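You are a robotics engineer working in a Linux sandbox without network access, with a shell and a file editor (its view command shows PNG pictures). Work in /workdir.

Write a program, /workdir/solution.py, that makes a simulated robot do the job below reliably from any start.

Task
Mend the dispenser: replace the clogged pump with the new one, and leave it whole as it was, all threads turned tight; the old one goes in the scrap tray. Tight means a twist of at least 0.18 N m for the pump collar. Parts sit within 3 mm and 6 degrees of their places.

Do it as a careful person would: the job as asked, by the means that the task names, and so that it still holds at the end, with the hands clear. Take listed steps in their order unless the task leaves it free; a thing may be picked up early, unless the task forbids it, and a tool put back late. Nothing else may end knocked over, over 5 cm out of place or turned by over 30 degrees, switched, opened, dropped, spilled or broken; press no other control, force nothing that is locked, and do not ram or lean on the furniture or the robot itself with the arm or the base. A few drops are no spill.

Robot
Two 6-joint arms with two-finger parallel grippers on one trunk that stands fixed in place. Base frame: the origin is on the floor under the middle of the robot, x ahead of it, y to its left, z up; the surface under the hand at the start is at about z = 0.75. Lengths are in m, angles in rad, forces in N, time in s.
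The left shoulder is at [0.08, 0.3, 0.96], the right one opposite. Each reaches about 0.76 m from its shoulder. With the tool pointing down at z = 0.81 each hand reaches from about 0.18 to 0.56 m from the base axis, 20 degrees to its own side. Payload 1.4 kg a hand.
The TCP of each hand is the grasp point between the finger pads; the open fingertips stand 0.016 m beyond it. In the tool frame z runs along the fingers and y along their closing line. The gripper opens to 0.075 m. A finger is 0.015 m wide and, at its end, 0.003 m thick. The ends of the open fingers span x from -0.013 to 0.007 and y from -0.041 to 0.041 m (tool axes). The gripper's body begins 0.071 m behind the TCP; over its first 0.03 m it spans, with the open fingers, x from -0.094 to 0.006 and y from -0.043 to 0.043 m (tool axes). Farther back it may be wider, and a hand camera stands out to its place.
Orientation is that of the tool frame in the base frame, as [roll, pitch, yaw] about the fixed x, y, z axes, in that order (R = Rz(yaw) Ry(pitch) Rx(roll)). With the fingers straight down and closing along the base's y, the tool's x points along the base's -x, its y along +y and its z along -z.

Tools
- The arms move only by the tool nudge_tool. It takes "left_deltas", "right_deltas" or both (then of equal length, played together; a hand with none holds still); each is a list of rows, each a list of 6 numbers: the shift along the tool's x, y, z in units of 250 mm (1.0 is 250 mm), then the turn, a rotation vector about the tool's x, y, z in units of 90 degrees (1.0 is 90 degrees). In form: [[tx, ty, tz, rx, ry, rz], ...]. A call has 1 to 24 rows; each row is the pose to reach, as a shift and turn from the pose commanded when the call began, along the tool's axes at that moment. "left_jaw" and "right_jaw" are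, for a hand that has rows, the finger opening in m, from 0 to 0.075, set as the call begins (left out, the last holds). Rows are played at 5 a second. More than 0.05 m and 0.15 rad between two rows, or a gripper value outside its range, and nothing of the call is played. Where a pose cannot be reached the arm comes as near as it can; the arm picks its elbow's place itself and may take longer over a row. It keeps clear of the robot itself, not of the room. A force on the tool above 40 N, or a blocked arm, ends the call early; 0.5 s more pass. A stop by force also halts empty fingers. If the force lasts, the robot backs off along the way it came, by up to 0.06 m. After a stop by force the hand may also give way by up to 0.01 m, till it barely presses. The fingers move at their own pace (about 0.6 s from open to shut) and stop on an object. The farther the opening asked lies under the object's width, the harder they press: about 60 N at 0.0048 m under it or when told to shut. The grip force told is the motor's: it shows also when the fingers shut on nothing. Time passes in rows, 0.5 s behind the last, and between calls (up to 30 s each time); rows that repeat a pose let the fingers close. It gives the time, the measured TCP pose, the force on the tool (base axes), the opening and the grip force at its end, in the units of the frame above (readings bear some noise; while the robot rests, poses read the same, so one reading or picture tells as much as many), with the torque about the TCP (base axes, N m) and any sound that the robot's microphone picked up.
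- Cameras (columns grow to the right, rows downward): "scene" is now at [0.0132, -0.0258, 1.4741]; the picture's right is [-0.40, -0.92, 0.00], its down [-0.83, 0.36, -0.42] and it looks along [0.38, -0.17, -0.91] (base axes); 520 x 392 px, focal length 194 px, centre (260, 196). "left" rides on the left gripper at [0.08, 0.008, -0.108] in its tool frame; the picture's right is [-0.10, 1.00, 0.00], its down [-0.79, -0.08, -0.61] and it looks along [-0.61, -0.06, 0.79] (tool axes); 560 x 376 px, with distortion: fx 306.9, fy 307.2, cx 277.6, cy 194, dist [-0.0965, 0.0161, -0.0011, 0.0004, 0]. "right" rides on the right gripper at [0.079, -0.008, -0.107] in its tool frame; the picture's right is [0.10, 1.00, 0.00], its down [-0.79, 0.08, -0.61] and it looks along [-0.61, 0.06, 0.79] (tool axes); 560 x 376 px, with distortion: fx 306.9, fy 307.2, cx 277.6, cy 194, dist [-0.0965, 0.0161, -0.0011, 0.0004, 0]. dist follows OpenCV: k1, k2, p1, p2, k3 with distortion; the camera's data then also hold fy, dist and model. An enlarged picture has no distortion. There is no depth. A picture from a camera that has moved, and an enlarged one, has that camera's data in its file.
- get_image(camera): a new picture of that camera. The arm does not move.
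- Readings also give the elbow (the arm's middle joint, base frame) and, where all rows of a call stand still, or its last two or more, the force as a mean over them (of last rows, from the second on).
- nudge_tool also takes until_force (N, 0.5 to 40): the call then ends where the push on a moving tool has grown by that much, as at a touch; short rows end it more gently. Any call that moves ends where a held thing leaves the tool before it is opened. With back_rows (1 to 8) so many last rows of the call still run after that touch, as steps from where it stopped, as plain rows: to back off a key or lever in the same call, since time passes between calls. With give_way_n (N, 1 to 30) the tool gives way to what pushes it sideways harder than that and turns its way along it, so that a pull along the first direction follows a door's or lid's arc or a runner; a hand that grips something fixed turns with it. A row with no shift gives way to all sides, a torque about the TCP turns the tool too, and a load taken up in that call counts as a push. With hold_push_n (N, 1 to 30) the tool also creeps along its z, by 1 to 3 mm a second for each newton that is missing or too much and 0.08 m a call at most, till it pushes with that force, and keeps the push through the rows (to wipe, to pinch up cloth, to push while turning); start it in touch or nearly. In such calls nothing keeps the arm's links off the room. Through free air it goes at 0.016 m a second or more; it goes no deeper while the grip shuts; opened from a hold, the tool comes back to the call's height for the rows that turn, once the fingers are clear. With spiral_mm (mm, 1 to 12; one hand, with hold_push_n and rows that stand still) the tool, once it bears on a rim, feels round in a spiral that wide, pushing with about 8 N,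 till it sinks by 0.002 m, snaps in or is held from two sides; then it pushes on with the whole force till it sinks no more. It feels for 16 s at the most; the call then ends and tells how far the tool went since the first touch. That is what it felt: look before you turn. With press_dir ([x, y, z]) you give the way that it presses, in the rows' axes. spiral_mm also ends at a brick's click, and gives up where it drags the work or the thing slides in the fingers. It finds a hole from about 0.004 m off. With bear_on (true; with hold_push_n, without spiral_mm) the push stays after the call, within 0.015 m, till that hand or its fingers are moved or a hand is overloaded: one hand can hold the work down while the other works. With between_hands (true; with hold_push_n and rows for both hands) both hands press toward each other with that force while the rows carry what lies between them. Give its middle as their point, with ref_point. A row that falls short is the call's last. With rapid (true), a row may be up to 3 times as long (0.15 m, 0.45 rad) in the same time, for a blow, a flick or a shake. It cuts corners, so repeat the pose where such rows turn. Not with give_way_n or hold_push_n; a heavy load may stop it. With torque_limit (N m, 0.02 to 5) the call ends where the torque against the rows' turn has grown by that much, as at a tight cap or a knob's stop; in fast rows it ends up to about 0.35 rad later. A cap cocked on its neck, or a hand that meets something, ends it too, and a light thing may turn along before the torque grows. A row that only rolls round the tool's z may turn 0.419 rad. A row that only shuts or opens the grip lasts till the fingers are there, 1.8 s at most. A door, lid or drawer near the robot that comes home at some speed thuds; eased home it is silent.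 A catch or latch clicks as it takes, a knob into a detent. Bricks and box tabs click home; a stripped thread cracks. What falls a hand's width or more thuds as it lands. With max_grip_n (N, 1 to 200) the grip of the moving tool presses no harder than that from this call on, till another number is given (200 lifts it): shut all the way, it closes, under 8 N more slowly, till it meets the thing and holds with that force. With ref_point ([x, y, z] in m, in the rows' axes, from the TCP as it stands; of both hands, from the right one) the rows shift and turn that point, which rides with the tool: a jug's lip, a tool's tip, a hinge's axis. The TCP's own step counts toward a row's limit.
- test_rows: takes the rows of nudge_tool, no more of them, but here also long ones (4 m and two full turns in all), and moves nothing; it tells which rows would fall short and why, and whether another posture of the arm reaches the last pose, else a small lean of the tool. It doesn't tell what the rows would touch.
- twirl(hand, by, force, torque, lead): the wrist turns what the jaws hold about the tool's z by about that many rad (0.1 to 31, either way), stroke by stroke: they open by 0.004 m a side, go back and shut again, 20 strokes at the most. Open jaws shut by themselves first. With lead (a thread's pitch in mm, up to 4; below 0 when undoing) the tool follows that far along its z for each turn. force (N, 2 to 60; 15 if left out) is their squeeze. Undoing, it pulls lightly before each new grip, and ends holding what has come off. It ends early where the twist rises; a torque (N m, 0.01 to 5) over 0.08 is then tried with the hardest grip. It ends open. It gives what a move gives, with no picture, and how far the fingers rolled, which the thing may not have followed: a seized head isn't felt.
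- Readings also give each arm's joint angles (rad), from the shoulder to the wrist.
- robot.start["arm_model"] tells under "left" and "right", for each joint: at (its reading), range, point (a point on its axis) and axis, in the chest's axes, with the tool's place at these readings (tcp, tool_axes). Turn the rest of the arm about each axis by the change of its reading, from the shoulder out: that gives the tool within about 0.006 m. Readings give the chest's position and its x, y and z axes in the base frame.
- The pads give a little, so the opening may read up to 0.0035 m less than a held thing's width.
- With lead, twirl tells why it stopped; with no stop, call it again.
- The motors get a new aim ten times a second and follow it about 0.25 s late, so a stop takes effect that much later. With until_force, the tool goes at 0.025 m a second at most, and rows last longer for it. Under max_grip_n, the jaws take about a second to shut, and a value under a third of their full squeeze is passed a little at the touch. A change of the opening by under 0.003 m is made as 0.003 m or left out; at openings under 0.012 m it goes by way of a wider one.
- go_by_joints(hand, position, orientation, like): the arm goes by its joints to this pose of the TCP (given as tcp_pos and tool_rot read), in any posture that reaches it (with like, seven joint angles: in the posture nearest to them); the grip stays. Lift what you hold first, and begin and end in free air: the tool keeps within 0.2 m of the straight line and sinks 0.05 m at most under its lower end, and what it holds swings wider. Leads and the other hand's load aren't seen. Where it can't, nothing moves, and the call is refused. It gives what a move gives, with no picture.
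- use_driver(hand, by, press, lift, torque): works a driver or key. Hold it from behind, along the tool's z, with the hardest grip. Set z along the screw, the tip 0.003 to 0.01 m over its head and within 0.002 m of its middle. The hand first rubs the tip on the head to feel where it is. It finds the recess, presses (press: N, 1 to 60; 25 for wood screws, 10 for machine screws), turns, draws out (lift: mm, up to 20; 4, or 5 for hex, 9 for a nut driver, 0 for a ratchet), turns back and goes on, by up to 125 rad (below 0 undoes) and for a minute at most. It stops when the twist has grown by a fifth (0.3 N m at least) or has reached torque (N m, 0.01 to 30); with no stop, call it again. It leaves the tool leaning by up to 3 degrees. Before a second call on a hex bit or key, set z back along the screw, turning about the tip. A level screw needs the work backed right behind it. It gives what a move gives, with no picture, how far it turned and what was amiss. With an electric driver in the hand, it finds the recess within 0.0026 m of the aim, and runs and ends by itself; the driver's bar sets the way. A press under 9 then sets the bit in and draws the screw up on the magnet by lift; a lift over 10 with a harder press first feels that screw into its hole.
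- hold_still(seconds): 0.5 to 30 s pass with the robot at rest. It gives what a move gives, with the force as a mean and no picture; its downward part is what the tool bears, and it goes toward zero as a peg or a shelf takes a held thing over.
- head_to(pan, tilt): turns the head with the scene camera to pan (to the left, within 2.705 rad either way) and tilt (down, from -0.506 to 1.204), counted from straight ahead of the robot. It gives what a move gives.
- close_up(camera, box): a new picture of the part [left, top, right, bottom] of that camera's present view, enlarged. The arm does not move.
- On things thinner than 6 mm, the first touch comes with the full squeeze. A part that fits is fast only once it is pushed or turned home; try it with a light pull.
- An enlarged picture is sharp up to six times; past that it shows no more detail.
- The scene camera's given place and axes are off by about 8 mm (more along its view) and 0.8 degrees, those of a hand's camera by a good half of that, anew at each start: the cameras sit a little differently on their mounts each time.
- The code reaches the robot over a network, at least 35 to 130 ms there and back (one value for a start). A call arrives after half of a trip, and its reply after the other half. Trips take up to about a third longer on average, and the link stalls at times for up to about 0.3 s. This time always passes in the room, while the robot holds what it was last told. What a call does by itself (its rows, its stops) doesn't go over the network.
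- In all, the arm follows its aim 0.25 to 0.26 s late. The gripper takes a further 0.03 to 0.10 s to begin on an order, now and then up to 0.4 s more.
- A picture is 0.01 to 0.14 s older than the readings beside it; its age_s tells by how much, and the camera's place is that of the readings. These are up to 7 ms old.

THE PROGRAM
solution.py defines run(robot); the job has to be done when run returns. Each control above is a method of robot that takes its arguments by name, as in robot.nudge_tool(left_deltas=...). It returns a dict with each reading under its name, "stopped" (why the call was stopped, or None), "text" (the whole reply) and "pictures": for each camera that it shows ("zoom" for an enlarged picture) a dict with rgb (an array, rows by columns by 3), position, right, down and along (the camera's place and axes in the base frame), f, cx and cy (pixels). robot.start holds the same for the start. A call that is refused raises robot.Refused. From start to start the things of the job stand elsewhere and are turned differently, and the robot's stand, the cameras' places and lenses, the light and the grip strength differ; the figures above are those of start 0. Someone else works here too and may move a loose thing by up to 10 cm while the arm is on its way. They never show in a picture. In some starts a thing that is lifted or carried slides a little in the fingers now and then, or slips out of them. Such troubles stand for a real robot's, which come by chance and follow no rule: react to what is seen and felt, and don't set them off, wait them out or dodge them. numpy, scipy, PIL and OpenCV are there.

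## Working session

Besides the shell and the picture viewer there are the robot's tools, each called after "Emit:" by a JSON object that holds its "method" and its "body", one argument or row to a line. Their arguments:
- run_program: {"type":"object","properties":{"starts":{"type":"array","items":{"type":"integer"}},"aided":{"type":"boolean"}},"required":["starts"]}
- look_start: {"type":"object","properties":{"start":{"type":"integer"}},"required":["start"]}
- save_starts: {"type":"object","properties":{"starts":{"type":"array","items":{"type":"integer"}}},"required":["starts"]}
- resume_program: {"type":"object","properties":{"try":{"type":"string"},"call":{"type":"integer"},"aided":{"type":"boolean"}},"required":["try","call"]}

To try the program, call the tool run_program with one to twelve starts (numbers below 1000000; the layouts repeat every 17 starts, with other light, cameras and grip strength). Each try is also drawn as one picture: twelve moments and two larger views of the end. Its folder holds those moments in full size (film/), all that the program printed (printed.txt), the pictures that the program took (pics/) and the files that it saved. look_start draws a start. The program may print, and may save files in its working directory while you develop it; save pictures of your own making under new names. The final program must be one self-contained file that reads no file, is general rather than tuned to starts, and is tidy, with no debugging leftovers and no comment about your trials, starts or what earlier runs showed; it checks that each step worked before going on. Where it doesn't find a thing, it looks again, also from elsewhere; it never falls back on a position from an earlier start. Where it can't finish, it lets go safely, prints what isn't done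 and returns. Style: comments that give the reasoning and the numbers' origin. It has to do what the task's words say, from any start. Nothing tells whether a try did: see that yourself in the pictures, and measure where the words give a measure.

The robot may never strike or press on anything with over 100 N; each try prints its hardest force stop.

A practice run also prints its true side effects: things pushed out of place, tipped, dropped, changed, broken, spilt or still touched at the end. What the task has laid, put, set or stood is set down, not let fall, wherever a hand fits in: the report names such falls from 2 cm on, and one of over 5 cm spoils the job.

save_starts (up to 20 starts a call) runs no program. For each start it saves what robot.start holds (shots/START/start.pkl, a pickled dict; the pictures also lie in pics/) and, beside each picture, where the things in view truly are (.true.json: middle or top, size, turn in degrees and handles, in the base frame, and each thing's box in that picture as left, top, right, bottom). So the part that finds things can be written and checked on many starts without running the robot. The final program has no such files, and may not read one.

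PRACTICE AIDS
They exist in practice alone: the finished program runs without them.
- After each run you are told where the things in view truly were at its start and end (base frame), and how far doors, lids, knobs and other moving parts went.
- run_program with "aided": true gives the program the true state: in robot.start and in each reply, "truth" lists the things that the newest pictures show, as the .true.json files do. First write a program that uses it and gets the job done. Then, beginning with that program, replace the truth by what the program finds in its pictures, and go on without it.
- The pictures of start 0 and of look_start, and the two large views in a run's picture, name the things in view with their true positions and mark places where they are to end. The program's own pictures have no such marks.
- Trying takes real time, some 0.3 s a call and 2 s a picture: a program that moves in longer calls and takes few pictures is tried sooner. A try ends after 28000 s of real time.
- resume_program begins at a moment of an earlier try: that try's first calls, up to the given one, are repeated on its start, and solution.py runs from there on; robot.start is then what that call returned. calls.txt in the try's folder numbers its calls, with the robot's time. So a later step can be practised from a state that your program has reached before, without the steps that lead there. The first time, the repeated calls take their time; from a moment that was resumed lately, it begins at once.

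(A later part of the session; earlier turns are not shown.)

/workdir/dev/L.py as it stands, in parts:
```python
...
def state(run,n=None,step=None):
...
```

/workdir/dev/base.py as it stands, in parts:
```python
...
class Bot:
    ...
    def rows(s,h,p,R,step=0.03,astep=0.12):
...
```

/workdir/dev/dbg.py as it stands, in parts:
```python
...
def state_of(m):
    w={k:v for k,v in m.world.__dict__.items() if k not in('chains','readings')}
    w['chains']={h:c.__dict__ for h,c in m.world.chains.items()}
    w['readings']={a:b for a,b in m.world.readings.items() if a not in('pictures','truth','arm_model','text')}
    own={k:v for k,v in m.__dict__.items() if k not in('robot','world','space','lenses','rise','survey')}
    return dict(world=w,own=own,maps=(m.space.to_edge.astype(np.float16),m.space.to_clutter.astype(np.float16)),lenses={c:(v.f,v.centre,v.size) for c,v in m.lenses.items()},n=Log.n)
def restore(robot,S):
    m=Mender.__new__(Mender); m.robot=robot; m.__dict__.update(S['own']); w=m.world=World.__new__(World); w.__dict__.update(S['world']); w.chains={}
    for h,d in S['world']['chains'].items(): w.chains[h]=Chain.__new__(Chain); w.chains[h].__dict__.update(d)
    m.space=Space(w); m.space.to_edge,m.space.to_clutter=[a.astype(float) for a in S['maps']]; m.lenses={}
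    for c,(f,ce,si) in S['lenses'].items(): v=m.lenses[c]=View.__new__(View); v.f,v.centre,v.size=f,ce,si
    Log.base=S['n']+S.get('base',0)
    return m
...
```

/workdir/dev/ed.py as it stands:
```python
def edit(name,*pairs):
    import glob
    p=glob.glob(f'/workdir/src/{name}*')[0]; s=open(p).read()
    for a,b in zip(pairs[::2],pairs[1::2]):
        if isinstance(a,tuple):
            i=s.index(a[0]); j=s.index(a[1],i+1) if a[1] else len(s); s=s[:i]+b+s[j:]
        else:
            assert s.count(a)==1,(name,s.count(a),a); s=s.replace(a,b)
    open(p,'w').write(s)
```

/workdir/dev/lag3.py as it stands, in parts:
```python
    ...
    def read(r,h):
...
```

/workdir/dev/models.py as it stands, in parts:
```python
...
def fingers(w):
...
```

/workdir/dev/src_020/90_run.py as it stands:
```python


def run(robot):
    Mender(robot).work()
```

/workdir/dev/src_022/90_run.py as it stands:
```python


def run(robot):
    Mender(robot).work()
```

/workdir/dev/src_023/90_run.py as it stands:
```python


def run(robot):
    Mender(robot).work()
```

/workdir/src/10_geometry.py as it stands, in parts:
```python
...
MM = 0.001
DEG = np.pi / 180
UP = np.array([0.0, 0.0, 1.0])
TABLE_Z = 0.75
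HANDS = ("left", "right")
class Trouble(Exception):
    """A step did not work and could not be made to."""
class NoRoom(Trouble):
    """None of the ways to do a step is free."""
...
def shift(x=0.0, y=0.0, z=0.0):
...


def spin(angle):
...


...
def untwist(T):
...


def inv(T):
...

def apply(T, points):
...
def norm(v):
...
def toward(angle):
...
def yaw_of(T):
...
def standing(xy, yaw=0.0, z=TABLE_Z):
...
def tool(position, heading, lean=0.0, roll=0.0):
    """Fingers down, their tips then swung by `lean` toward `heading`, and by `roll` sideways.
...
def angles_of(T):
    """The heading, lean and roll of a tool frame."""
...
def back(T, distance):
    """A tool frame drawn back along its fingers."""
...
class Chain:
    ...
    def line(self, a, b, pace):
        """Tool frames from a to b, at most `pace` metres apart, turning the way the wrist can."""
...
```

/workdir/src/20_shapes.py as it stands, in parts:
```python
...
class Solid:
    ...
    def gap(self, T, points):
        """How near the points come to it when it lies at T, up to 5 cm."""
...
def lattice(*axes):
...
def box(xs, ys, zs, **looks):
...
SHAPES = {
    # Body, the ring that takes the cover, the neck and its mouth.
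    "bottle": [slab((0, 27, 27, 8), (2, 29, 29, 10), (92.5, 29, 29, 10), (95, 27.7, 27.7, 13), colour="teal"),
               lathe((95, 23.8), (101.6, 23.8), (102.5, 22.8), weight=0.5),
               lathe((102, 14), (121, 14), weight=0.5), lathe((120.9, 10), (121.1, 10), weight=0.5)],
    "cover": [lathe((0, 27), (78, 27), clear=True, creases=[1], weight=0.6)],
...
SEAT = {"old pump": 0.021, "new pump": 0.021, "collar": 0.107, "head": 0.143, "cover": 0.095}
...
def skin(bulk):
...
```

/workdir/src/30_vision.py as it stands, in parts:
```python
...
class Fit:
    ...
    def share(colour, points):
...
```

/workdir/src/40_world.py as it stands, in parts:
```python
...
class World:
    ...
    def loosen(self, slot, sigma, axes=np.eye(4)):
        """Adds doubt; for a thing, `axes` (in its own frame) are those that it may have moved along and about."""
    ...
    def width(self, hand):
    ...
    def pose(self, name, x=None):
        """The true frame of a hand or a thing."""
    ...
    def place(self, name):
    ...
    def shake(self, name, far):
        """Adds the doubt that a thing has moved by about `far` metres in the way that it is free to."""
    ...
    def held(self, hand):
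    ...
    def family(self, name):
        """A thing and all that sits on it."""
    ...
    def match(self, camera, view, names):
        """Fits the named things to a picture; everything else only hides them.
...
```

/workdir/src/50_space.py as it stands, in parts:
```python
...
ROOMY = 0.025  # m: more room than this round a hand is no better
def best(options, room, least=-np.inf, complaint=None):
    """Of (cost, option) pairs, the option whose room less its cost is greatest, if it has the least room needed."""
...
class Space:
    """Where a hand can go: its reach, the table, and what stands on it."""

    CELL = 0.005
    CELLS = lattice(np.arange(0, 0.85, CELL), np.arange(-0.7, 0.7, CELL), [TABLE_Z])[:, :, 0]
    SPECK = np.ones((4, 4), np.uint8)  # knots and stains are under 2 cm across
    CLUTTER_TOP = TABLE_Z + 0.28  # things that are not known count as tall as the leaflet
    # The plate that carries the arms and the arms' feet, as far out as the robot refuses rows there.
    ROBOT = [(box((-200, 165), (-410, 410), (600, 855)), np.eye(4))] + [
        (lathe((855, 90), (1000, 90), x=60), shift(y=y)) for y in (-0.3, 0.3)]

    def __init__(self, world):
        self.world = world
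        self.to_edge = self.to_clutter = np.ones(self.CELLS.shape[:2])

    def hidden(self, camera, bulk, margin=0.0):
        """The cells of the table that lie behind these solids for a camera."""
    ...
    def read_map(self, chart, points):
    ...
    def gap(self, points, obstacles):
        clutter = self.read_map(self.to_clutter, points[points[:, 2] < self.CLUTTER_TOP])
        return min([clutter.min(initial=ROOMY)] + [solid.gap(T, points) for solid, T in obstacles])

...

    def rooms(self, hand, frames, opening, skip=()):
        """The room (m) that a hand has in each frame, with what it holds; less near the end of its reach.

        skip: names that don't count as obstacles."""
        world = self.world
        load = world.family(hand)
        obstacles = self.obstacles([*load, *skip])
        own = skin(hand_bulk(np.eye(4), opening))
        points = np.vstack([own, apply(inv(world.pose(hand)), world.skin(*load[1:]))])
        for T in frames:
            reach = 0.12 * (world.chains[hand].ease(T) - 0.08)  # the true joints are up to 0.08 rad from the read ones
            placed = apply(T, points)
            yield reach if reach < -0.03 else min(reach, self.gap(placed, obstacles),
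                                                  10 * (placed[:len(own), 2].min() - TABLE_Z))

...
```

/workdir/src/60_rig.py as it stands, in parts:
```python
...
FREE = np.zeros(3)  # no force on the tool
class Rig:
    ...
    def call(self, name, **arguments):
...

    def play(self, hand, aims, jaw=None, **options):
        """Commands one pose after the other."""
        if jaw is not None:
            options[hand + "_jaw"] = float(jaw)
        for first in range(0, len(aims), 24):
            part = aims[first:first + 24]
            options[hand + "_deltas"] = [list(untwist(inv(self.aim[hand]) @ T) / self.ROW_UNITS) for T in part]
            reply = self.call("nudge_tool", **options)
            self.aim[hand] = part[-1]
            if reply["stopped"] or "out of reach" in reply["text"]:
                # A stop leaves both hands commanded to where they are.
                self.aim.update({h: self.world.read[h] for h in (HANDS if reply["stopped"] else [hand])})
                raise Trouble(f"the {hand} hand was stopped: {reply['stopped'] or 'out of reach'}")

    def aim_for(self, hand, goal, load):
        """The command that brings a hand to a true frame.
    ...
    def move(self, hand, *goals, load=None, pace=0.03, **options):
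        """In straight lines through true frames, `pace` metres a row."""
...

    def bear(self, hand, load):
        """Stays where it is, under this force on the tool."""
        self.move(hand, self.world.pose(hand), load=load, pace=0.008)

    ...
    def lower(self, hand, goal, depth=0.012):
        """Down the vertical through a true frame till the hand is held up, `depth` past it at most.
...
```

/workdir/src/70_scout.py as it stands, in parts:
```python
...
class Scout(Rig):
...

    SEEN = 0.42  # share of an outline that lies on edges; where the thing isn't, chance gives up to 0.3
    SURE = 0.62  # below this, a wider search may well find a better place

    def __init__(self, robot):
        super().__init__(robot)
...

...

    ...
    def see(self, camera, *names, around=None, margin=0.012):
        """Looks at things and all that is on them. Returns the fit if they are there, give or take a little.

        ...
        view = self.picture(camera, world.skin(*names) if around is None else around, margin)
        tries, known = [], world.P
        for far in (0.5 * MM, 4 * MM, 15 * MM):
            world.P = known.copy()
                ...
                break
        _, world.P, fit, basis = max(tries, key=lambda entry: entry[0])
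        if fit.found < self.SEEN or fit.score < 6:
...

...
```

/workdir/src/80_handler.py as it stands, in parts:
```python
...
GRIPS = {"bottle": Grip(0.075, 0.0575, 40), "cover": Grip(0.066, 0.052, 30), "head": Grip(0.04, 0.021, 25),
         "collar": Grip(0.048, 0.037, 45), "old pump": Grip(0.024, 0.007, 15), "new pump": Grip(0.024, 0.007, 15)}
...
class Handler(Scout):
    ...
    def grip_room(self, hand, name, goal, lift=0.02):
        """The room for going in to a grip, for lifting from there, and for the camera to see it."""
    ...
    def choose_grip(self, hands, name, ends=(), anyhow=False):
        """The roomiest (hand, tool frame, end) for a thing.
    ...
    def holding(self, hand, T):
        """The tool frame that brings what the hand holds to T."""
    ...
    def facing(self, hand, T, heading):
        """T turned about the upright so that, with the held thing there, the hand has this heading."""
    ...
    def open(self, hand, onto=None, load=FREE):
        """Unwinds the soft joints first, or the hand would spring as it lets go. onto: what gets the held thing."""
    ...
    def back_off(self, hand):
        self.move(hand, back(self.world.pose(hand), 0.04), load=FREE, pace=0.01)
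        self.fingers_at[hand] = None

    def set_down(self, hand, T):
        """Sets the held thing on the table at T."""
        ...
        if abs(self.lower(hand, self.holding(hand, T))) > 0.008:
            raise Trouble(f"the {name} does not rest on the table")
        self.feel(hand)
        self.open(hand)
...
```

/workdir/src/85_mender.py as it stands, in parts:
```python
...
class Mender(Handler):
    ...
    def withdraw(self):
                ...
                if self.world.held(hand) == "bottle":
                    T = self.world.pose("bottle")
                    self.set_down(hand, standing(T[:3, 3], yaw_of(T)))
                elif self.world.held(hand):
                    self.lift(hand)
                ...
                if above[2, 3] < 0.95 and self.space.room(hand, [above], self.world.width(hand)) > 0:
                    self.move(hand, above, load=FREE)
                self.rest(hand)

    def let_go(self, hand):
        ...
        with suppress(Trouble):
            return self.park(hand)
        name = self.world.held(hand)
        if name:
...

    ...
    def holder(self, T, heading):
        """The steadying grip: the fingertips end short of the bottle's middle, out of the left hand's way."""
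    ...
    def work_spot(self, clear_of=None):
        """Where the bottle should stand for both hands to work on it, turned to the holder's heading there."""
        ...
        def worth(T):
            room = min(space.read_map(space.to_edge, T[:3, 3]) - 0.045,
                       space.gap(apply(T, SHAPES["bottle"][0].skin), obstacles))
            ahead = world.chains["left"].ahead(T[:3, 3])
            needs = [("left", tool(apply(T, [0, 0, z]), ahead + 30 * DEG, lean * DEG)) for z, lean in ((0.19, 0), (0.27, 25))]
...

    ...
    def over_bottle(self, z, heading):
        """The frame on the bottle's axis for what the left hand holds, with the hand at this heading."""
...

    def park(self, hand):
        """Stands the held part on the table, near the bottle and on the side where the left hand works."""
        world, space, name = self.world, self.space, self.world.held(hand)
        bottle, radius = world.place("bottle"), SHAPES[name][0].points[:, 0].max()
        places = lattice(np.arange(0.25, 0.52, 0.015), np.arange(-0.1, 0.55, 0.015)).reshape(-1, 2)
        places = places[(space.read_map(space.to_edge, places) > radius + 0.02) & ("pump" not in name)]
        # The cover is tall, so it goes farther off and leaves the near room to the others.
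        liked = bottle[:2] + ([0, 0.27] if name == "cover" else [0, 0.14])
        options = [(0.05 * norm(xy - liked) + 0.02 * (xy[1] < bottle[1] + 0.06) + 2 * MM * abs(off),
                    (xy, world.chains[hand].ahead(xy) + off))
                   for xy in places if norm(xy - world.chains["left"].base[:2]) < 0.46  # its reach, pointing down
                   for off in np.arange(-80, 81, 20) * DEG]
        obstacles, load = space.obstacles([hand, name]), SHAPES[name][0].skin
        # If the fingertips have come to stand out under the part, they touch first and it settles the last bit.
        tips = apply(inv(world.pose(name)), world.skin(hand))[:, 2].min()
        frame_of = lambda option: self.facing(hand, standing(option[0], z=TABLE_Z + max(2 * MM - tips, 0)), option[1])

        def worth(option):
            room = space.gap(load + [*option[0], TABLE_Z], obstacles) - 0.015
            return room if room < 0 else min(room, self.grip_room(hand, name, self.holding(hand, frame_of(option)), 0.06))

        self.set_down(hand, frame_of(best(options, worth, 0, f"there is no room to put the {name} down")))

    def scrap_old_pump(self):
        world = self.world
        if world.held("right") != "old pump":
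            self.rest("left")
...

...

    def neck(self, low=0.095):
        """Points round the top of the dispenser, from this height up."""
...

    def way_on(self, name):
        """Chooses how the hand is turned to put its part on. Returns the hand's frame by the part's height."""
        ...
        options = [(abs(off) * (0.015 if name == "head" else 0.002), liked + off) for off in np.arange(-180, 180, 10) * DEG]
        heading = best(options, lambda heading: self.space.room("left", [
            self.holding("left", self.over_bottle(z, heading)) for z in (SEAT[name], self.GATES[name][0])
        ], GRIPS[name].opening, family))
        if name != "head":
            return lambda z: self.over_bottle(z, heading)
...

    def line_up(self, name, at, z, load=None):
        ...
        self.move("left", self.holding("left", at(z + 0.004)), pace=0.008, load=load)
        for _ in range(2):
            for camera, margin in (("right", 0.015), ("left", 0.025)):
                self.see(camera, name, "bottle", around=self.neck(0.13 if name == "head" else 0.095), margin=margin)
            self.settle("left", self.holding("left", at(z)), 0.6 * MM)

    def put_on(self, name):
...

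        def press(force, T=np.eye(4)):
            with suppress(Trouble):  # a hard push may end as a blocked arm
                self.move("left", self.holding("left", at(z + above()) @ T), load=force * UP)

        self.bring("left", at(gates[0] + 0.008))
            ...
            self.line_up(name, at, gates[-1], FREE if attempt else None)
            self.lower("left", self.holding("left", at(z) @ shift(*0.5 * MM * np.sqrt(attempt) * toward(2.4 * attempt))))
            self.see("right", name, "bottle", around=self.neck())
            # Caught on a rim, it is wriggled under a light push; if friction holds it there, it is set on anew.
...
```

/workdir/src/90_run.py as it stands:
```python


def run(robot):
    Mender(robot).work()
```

```bash
cd /workdir/dev; cat > /tmp/e.py <<'E'
from ed import edit
edit('50',
'''as far out as the robot refuses rows there.
    ROBOT = [(box((-200, 165),''','''as far out as the robot refuses rows there, and 1 cm
    # more for what the hand is off its readings.
    ROBOT = [(box((-200, 175),''',
'''        self.to_edge = self.to_clutter = np.ones(self.CELLS.shape[:2])
''','''        self.to_edge = self.to_clutter = np.ones(self.CELLS.shape[:2])
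        self.bumps = []  # places where a thing would not go down to the table
''',
'clutter.min(initial=ROOMY)','clutter.min(initial=0.05)',
'''    def rooms(self, hand, frames, opening, skip=()):
''','''    def footing(self, name, T, obstacles):
        """The room round a thing that is to be set down at T, less 15 mm for what its neighbours may be off."""
        points = apply(T, SHAPES[name][0].skin)
        return min(self.gap(points, obstacles) - 0.015, self.read_map(self.to_edge, points).min() - 0.01,
                   *(norm((T[:3, 3] - bump)[:2]) - 0.03 for bump in self.bumps))

    def rooms(self, hand, frames, opening, skip=()):
''')
edit('60',
'''    def play(self, hand, aims, jaw=None, **options):
''','''    def rows(self, hand, aims):
        return {hand + "_deltas": [list(untwist(inv(self.aim[hand]) @ T) / self.ROW_UNITS) for T in aims]}

    def play(self, hand, aims, jaw=None, **options):
''',
'''            options[hand + "_deltas"] = [list(untwist(inv(self.aim[hand]) @ T) / self.ROW_UNITS) for T in part]
            reply = self.call("nudge_tool", **options)
''','''            reply = self.call("nudge_tool", **self.rows(hand, part), **options)
''',
'''    def bear(self, hand, load):
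''','''    def edge_to(self, hand, goal, skip=()):
        """A short move. At the end of its reach the hand leans and shifts, but only in the plane between its fingers."""
        heading, lean, roll = angles_of(goal)
        changes = sorted(lattice([0, 0.02, -0.02], np.array([0, 12, -12, 24, -24]) * DEG).reshape(-1, 2),
                         key=lambda change: np.abs(change) @ [1, 0.08])
        for k, (ahead, more) in enumerate(changes):
            T = tool(goal[:3, 3] + ahead * toward(heading), heading, lean + more, roll)
            if k == 0 or self.space.room(hand, [T], self.world.width(hand), skip) > -3 * MM:
                aims = self.world.chains[hand].line(self.aim[hand], self.aim_for(hand, T, FREE), 0.02)
                if "short" not in self.call("test_rows", **self.rows(hand, aims))["text"]:
                    return self.move(hand, T, load=FREE, pace=0.01)
        raise Trouble(f"the {hand} arm is at the end of its reach")

    def bear(self, hand, load):
''')
edit('70',
('        tries, known = [], world.P\n','        _, world.P, fit, basis = max'),
'''        tries, known, doubted = [], world.P, Counter()
        for far in self.FAR:
            world.P = known.copy()
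            if camera in HANDS:  # the gears' play, and the picture's age
                world.loosen(camera + " rest", min(far, 3 * MM) * np.repeat([1, 4], 3))
            for root in roots:
                world.shake(root, self.FAR[doubted[root]])
            fit, basis = world.match(camera, view, names)
            if len(tries) < 2 or fit.found > self.SURE:  # so wide a search always finds something
                tries.append((fit.score - 3 * sum(doubted.values()), world.P, fit, basis))
            poor = [root for root in roots if fit.share[root] < self.SURE]
            if not poor:
                break
            doubted.update(poor)
''',
'''a wider search may well find a better place
''','''a wider search may well find a better place
    FAR = 0.5 * MM, 4 * MM, 15 * MM  # how far a thing is taken to have moved unseen, at each wider search
''')
edit('80',
'''        self.move(hand, back(self.world.pose(hand), 0.04), load=FREE, pace=0.01)
''','''        self.edge_to(hand, back(self.world.pose(hand), 0.04), self.world.family(self.world.root(self.fingers_at[hand])))
''',
'''            raise Trouble(f"the {name} does not rest on the table")
''','''            self.space.bumps.append(T[:3, 3])
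            raise Trouble(f"the {name} does not rest on the table")
''')
edit('85',
'''                    T = self.world.pose("bottle")
                    self.set_down(hand, standing(T[:3, 3], yaw_of(T)))
''','''                    self.park(hand)
''',
'''                    self.move(hand, above, load=FREE)
''','''                    self.edge_to(hand, above)
''',
'''            room = min(space.read_map(space.to_edge, T[:3, 3]) - 0.045,
                       space.gap(apply(T, SHAPES["bottle"][0].skin), obstacles))
''','''            room = space.footing("bottle", T, obstacles) + 0.01 * (norm((T - now)[:3, 3]) < MM)
''',
('    def park(self, hand):','    def scrap_old_pump'),
'''    def park(self, hand):
        """Stands the held thing on the table: the bottle close by, a part where the left hand works beside it."""
        world, space, name = self.world, self.space, self.world.held(hand)
        if "pump" in name:
            raise NoRoom("a pump can't stand")
        bottle = world.place("bottle")
        places = lattice(np.arange(0.25, 0.52, 0.015), np.arange(-0.1, 0.55, 0.015)).reshape(-1, 2)
        places = places[norm(places - world.chains["left"].base[:2]) < 0.46]  # its reach, pointing down
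        # The cover is tall, so it goes farther off and leaves the near room to the others.
        aside = {"bottle": 0, "cover": 0.27}.get(name, 0.14)
        options = [(0.05 * norm(xy - bottle[:2] - [0, aside]) + 0.02 * (aside > 0 and xy[1] < bottle[1] + 0.06)
                    + 2 * MM * abs(off), (xy, world.chains[hand].ahead(xy) + off))
                   for xy in places for off in np.arange(-80, 81, 20) * DEG]
        obstacles = space.obstacles(world.family(hand))
        # If the fingertips have come to stand out under a part, they touch first and it settles the last bit.
        tips = apply(inv(world.pose(name)), world.skin(hand))[:, 2].min()
        frame_of = lambda option: self.facing(hand, standing(option[0], z=TABLE_Z + max(2 * MM - tips, 0)), option[1])

        def worth(option):
            T = frame_of(option)
            room = space.footing(name, T, obstacles)
            return room if room < 0 else min(room, self.grip_room(hand, name, self.holding(hand, T), 0.06 if aside else 0.02))

        self.set_down(hand, frame_of(best(options, worth, 0, f"there is no room to put the {name} down")))

''',
('    def neck(self, low','    def way_on'),
'''    def neck(self, heights=(0.095, 0.175)):
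        """Points round the top of the dispenser."""
        return apply(self.world.pose("bottle"), lattice([-0.02, 0.02], [-0.02, 0.02], heights).reshape(-1, 3))

''',
'''        heading = best(options, lambda heading: self.space.room("left", [
            self.holding("left", self.over_bottle(z, heading)) for z in (SEAT[name], self.GATES[name][0])
        ], GRIPS[name].opening, family))
''','''
        def worth(heading):
            low, high = (self.holding("left", self.over_bottle(z, heading)) for z in (SEAT[name], self.GATES[name][0]))
            return self.space.room("left", [low, high, back(low, 0.04)], GRIPS[name].opening, family)

        heading = best(options, worth, -5 * MM, f"there is no room to put the {name} on")
''',
'''        for _ in range(2):
            for camera, margin in (("right", 0.015), ("left", 0.025)):
                self.see(camera, name, "bottle", around=self.neck(0.13 if name == "head" else 0.095), margin=margin)
''','''        around = self.neck((0.135, 0.185)) if name == "head" else self.neck()
        for _ in range(2):
            for camera, margin in (("right", 0.015), ("left", 0.025)):
                self.see(camera, name, "bottle", around=around, margin=margin)
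''',
'''        def press(force, T=np.eye(4)):
            with suppress(Trouble):  # a hard push may end as a blocked arm
                self.move("left", self.holding("left", at(z + above()) @ T), load=force * UP)
''','''        def press(force, T=np.eye(4)):
            with suppress(Trouble):  # a hard push may end as a blocked arm
                self.move("left", world.pose("bottle") @ shift(z=above()) @ T @ seated, load=force * UP)
''',
'''            self.lower("left", self.holding("left", at(z) @ shift(*0.5 * MM * np.sqrt(attempt) * toward(2.4 * attempt))))
''','''            seated = inv(world.pose("bottle")) @ self.holding("left", at(z))  # the hand's frame, in the bottle's
            self.lower("left", world.pose("bottle") @ shift(*0.5 * MM * np.sqrt(attempt) * toward(2.4 * attempt)) @ seated)
''')
E
PYTHONPATH=.:$PYTHONPATH python3 /tmp/e.py; sed -i 's/if name not in(.get_image.,.close_up.):/if name not in("get_image","close_up","test_rows"):/' dbg.py; sed -i 's/m.space=Space(w); /m.space=Space(w); m.space.bumps=list(S.get("bumps",[])); /; s/return dict(world=w,own=own,/return dict(world=w,own=own,bumps=m.space.bumps,/' dbg.py; cat > spot.py <<'E'
from L import *
# work spot and bottle grips for each layout, from the state after the first survey
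seen=set()
for d in sorted(glob.glob('/workdir/runs/03[0-9]_*')+glob.glob('/workdir/runs/026_*'),reverse=True):
    run=d.split('/')[-1]; lay=int(run.split('start')[1])%17
    if lay in seen or 'take_off cover' not in open(d+'/log.txt').read(): continue
    seen.add(lay); m=state(run,step='take_off cover'); w=m.world; t0=time.time(); s='%2d %s'%(lay,np.round(w.place('bottle')[:2]*1e3))
    try:
        spot=m.work_spot(); s+=' spot %s h %.0f foot %.0f'%(np.round(spot[:2,3]*1e3),yaw_of(spot)/DEG,1e3*m.space.footing('bottle',spot,m.space.obstacles([*w.family('bottle'),*HANDS])))
        s+=' holder %.0f'%(1e3*m.space.room('right',[back(m.holder(spot,yaw_of(spot)),x) for x in (0,.035)],.075,[*w.family('bottle'),*HANDS]))
        if norm((spot-w.pose('bottle'))[:3,3])>MM:
            h,g,e=m.choose_grip(HANDS,'bottle',[(0,spot@spin(k*np.pi/2)) for k in range(4)]); s+=' carry %s %s room %.0f %.0f'%(h,np.round(np.array(angles_of(g))[:2]/DEG),1e3*m.grip_room(h,'bottle',g),1e3*m.grip_room(h,'bottle',e@inv(w.pose('bottle'))@g))
    except Trouble as t: s+=' !! %s'%t
    print(s,'%.0fs'%(time.time()-t0),flush=True)
E
python3 spot.py
```

```text
 0 [ 401. -128.] spot [370.  70.] h 28 foot 11 holder 16 carry left [-56.  58.] room 17 21 4s
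16 [359. 157.] spot [370. 145.] h 35 foot 35 holder 25 carry left [-71.  58.] room 25 23 4s
15 [389. 212.] spot [370. 160.] h 35 foot 35 holder 25 carry right [60. 58.] room 12 19 3s
14 [452. 190.] spot [370. 160.] h 35 foot 35 holder 25 carry left [-29.  58.] room 25 24 3s
13 [489.  76.] spot [370. 160.] h 35 foot 35 holder 25 carry left [17. 68.] room 25 25 2s
12 [ 421. -100.] spot [370.  55.] h 28 foot 15 holder 10 carry right [38. 68.] room 17 25 4s
11 [521. 241.] spot [370. 160.] h 35 foot 35 holder 25 carry left [39. 68.] room 25 25 3s
10 [446. 232.] spot [370. 160.] h 35 foot 35 holder 25 carry left [26. 68.] room 25 25 3s
 9 [513. 119.] spot [400. 190.] h 35 foot 25 holder 25 carry left [41. 68.] room 25 25 4s
 8 [345. -74.] spot [350.  70.] h 35 foot 0 holder 3 carry left [-82.  58.] room 25 18 3s
 7 [302. 173.] spot [370. 160.] h 35 foot 35 holder 25 carry right [115.  58.] room 25 19 3s
 6 [411.  54.] spot [370. 160.] h 35 foot 31 holder 25 carry left [-7. 68.] room 25 25 2s
 5 [413. 180.] spot [370. 160.] h 35 foot 35 holder 25 carry left [-38.  58.] room 22 24 3s
 4 [513. 138.] spot [370. 160.] h 35 foot 35 holder 25 carry left [44. 68.] room 25 25 3s
 3 [ 424. -145.] spot [370. 160.] h 35 foot 35 holder 25 carry right [17. 58.] room 22 19 3s
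 2 [447. 164.] spot [370. 160.] h 35 foot 35 holder 25 carry left [19. 68.] room 25 25 2s
 1 [406.  25.] spot [370. 160.] h 35 foot 35 holder 25 carry left [-51.  58.] room 25 24 3s
```

```bash
cd /workdir/dev; cat > /tmp/a.py <<'E'
from L import *
m=state('030_start59',step='take_off cover'); w=m.world; sp=m.space; fam=w.family('bottle'); ob=sp.obstacles([*fam,*HANDS])
for x in (.33,.35,.37,.39):
  for y in (.01,.04,.07):
    s='%.2f %.2f '%(x,y)
    for h in (20,35,50,65):
        T=standing((x,y),h*DEG); ahead=w.chains['left'].ahead(T[:3,3])
        s+='| %3.0f %3.0f'%(1e3*sp.footing('bottle',T,ob),1e3*sp.room('right',[back(m.holder(T,h*DEG),k) for k in (0,.035)],.075,[*fam,*HANDS]))
    print(s,'left',[round(1e3*sp.room('left',[tool(apply(T,[0,0,z]),ahead+30*DEG,l*DEG)],.075,[*fam,*HANDS])) for z,l in ((.19,0),(.27,25))])
E
PYTHONPATH=.:$PYTHONPATH python3 /tmp/a.py
```

```text
0.33 0.01 |  35 -33|  35 -34|  35 -59|  35 -26 left [9, 25]
0.33 0.04 |  25 -33|  29 -16|  34 -24|  27 -30 left [16, 25]
0.33 0.07 |  11 -33|  14 -12|  10 -22|   9  -9 left [22, 25]
0.35 0.01 |  35 -13|  35 -21|  35 -37|  35 -20 left [3, 25]
0.35 0.04 |  13 -13|  15  -9|  16 -40|  16  -8 left [12, 25]
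0.35 0.07 |  -3 -13|   0   3|  -1  -9|  -3  -2 left [18, 25]
0.37 0.01 |  35   7|  35 -37|  35 -15|  35  -4 left [-5, 25]
0.37 0.04 |   7   7|   6  -6|   7 -20|   9  -0 left [6, 25]
0.37 0.07 | -14   7| -12   5| -11  -4| -12   5 left [13, 25]
0.39 0.01 |  35   8|  35 -22|  35 -25|  35   5 left [-34, 25]
0.39 0.04 |   3  20|   2  -2|   2  -7|   4   8 left [-2, 25]
0.39 0.07 | -19  25| -18   8| -21   2| -17  12 left [7, 25]
```

```bash
cd /workdir && ls && ls src dev && wc -l src/* && cat build.sh
```

```text
build.sh
dev
m.png
m2.png
mont.py
pics
runs
shots
solution.py
src
start0
dev:
006_start1.pkl
006_start6.pkl
L.py
R.pkl
X.pkl
_resume.py
a1.py
a2.py
a3.py
a4.py
a5.py
a6.py
b1.py
base.py
c1.py
c2.py
cand.py
d0.py
d1.py
d2.py
d3.py
d4.py
d5.py
d6.py
d7.py
dbg.py
e1.py
e10.py
e11.py
e2.py
e3.py
e30.py
e4.py
e5.py
e6.py
e7.py
e9.py
ed.py
ex.py
fq.py
g1.py
g1x.py
g2.py
h1.py
ins.py
ins2.py
jump.py
k1.py
k2.py
k3.py
k4.py
kin.py
lag.py
lag2.py
lag3.py
lg.sh
lib.py
map1.py
mc.py
models.py
n1.py
n2.py
o6.txt
ov.py
p1.py
raw.py
reach.py
reg.py
regd.py
resume.py
s1.py
s2.py
s3.py
s5.py
sf.py
show.py
show2.py
slide.py
spot.py
src_020
src_022
src_023
src_old
sum.sh
t.sh
t11.py
t51.py
vis.py
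wrap.py
x1.py
x2.py
y1.py
z1.py
z2.py
z3.py
z4.py

src:
10_geometry.py
20_shapes.py
30_vision.py
40_world.py
50_space.py
60_rig.py
70_scout.py
80_handler.py
85_mender.py
90_run.py
   184 src/10_geometry.py
   156 src/20_shapes.py
   296 src/30_vision.py
   257 src/40_world.py
   173 src/50_space.py
   120 src/60_rig.py
   153 src/70_scout.py
   210 src/80_handler.py
   576 src/85_mender.py
     4 src/90_run.py
  2129 total
#!/bin/bash
# build.sh            -> final solution.py
# build.sh dev [exp]  -> with logging hooks (and an experiment instead of 90_run.py)
cd /workdir
if [ "$1" = dev ]; then
  cat src/[0-8]*.py dev/dbg.py ${2:-src/90_run.py} dev/wrap.py > solution.py
else cat src/[0-9]*.py > solution.py; fi
python3 -m py_compile solution.py && rm -rf __pycache__ && wc -l solution.py
```

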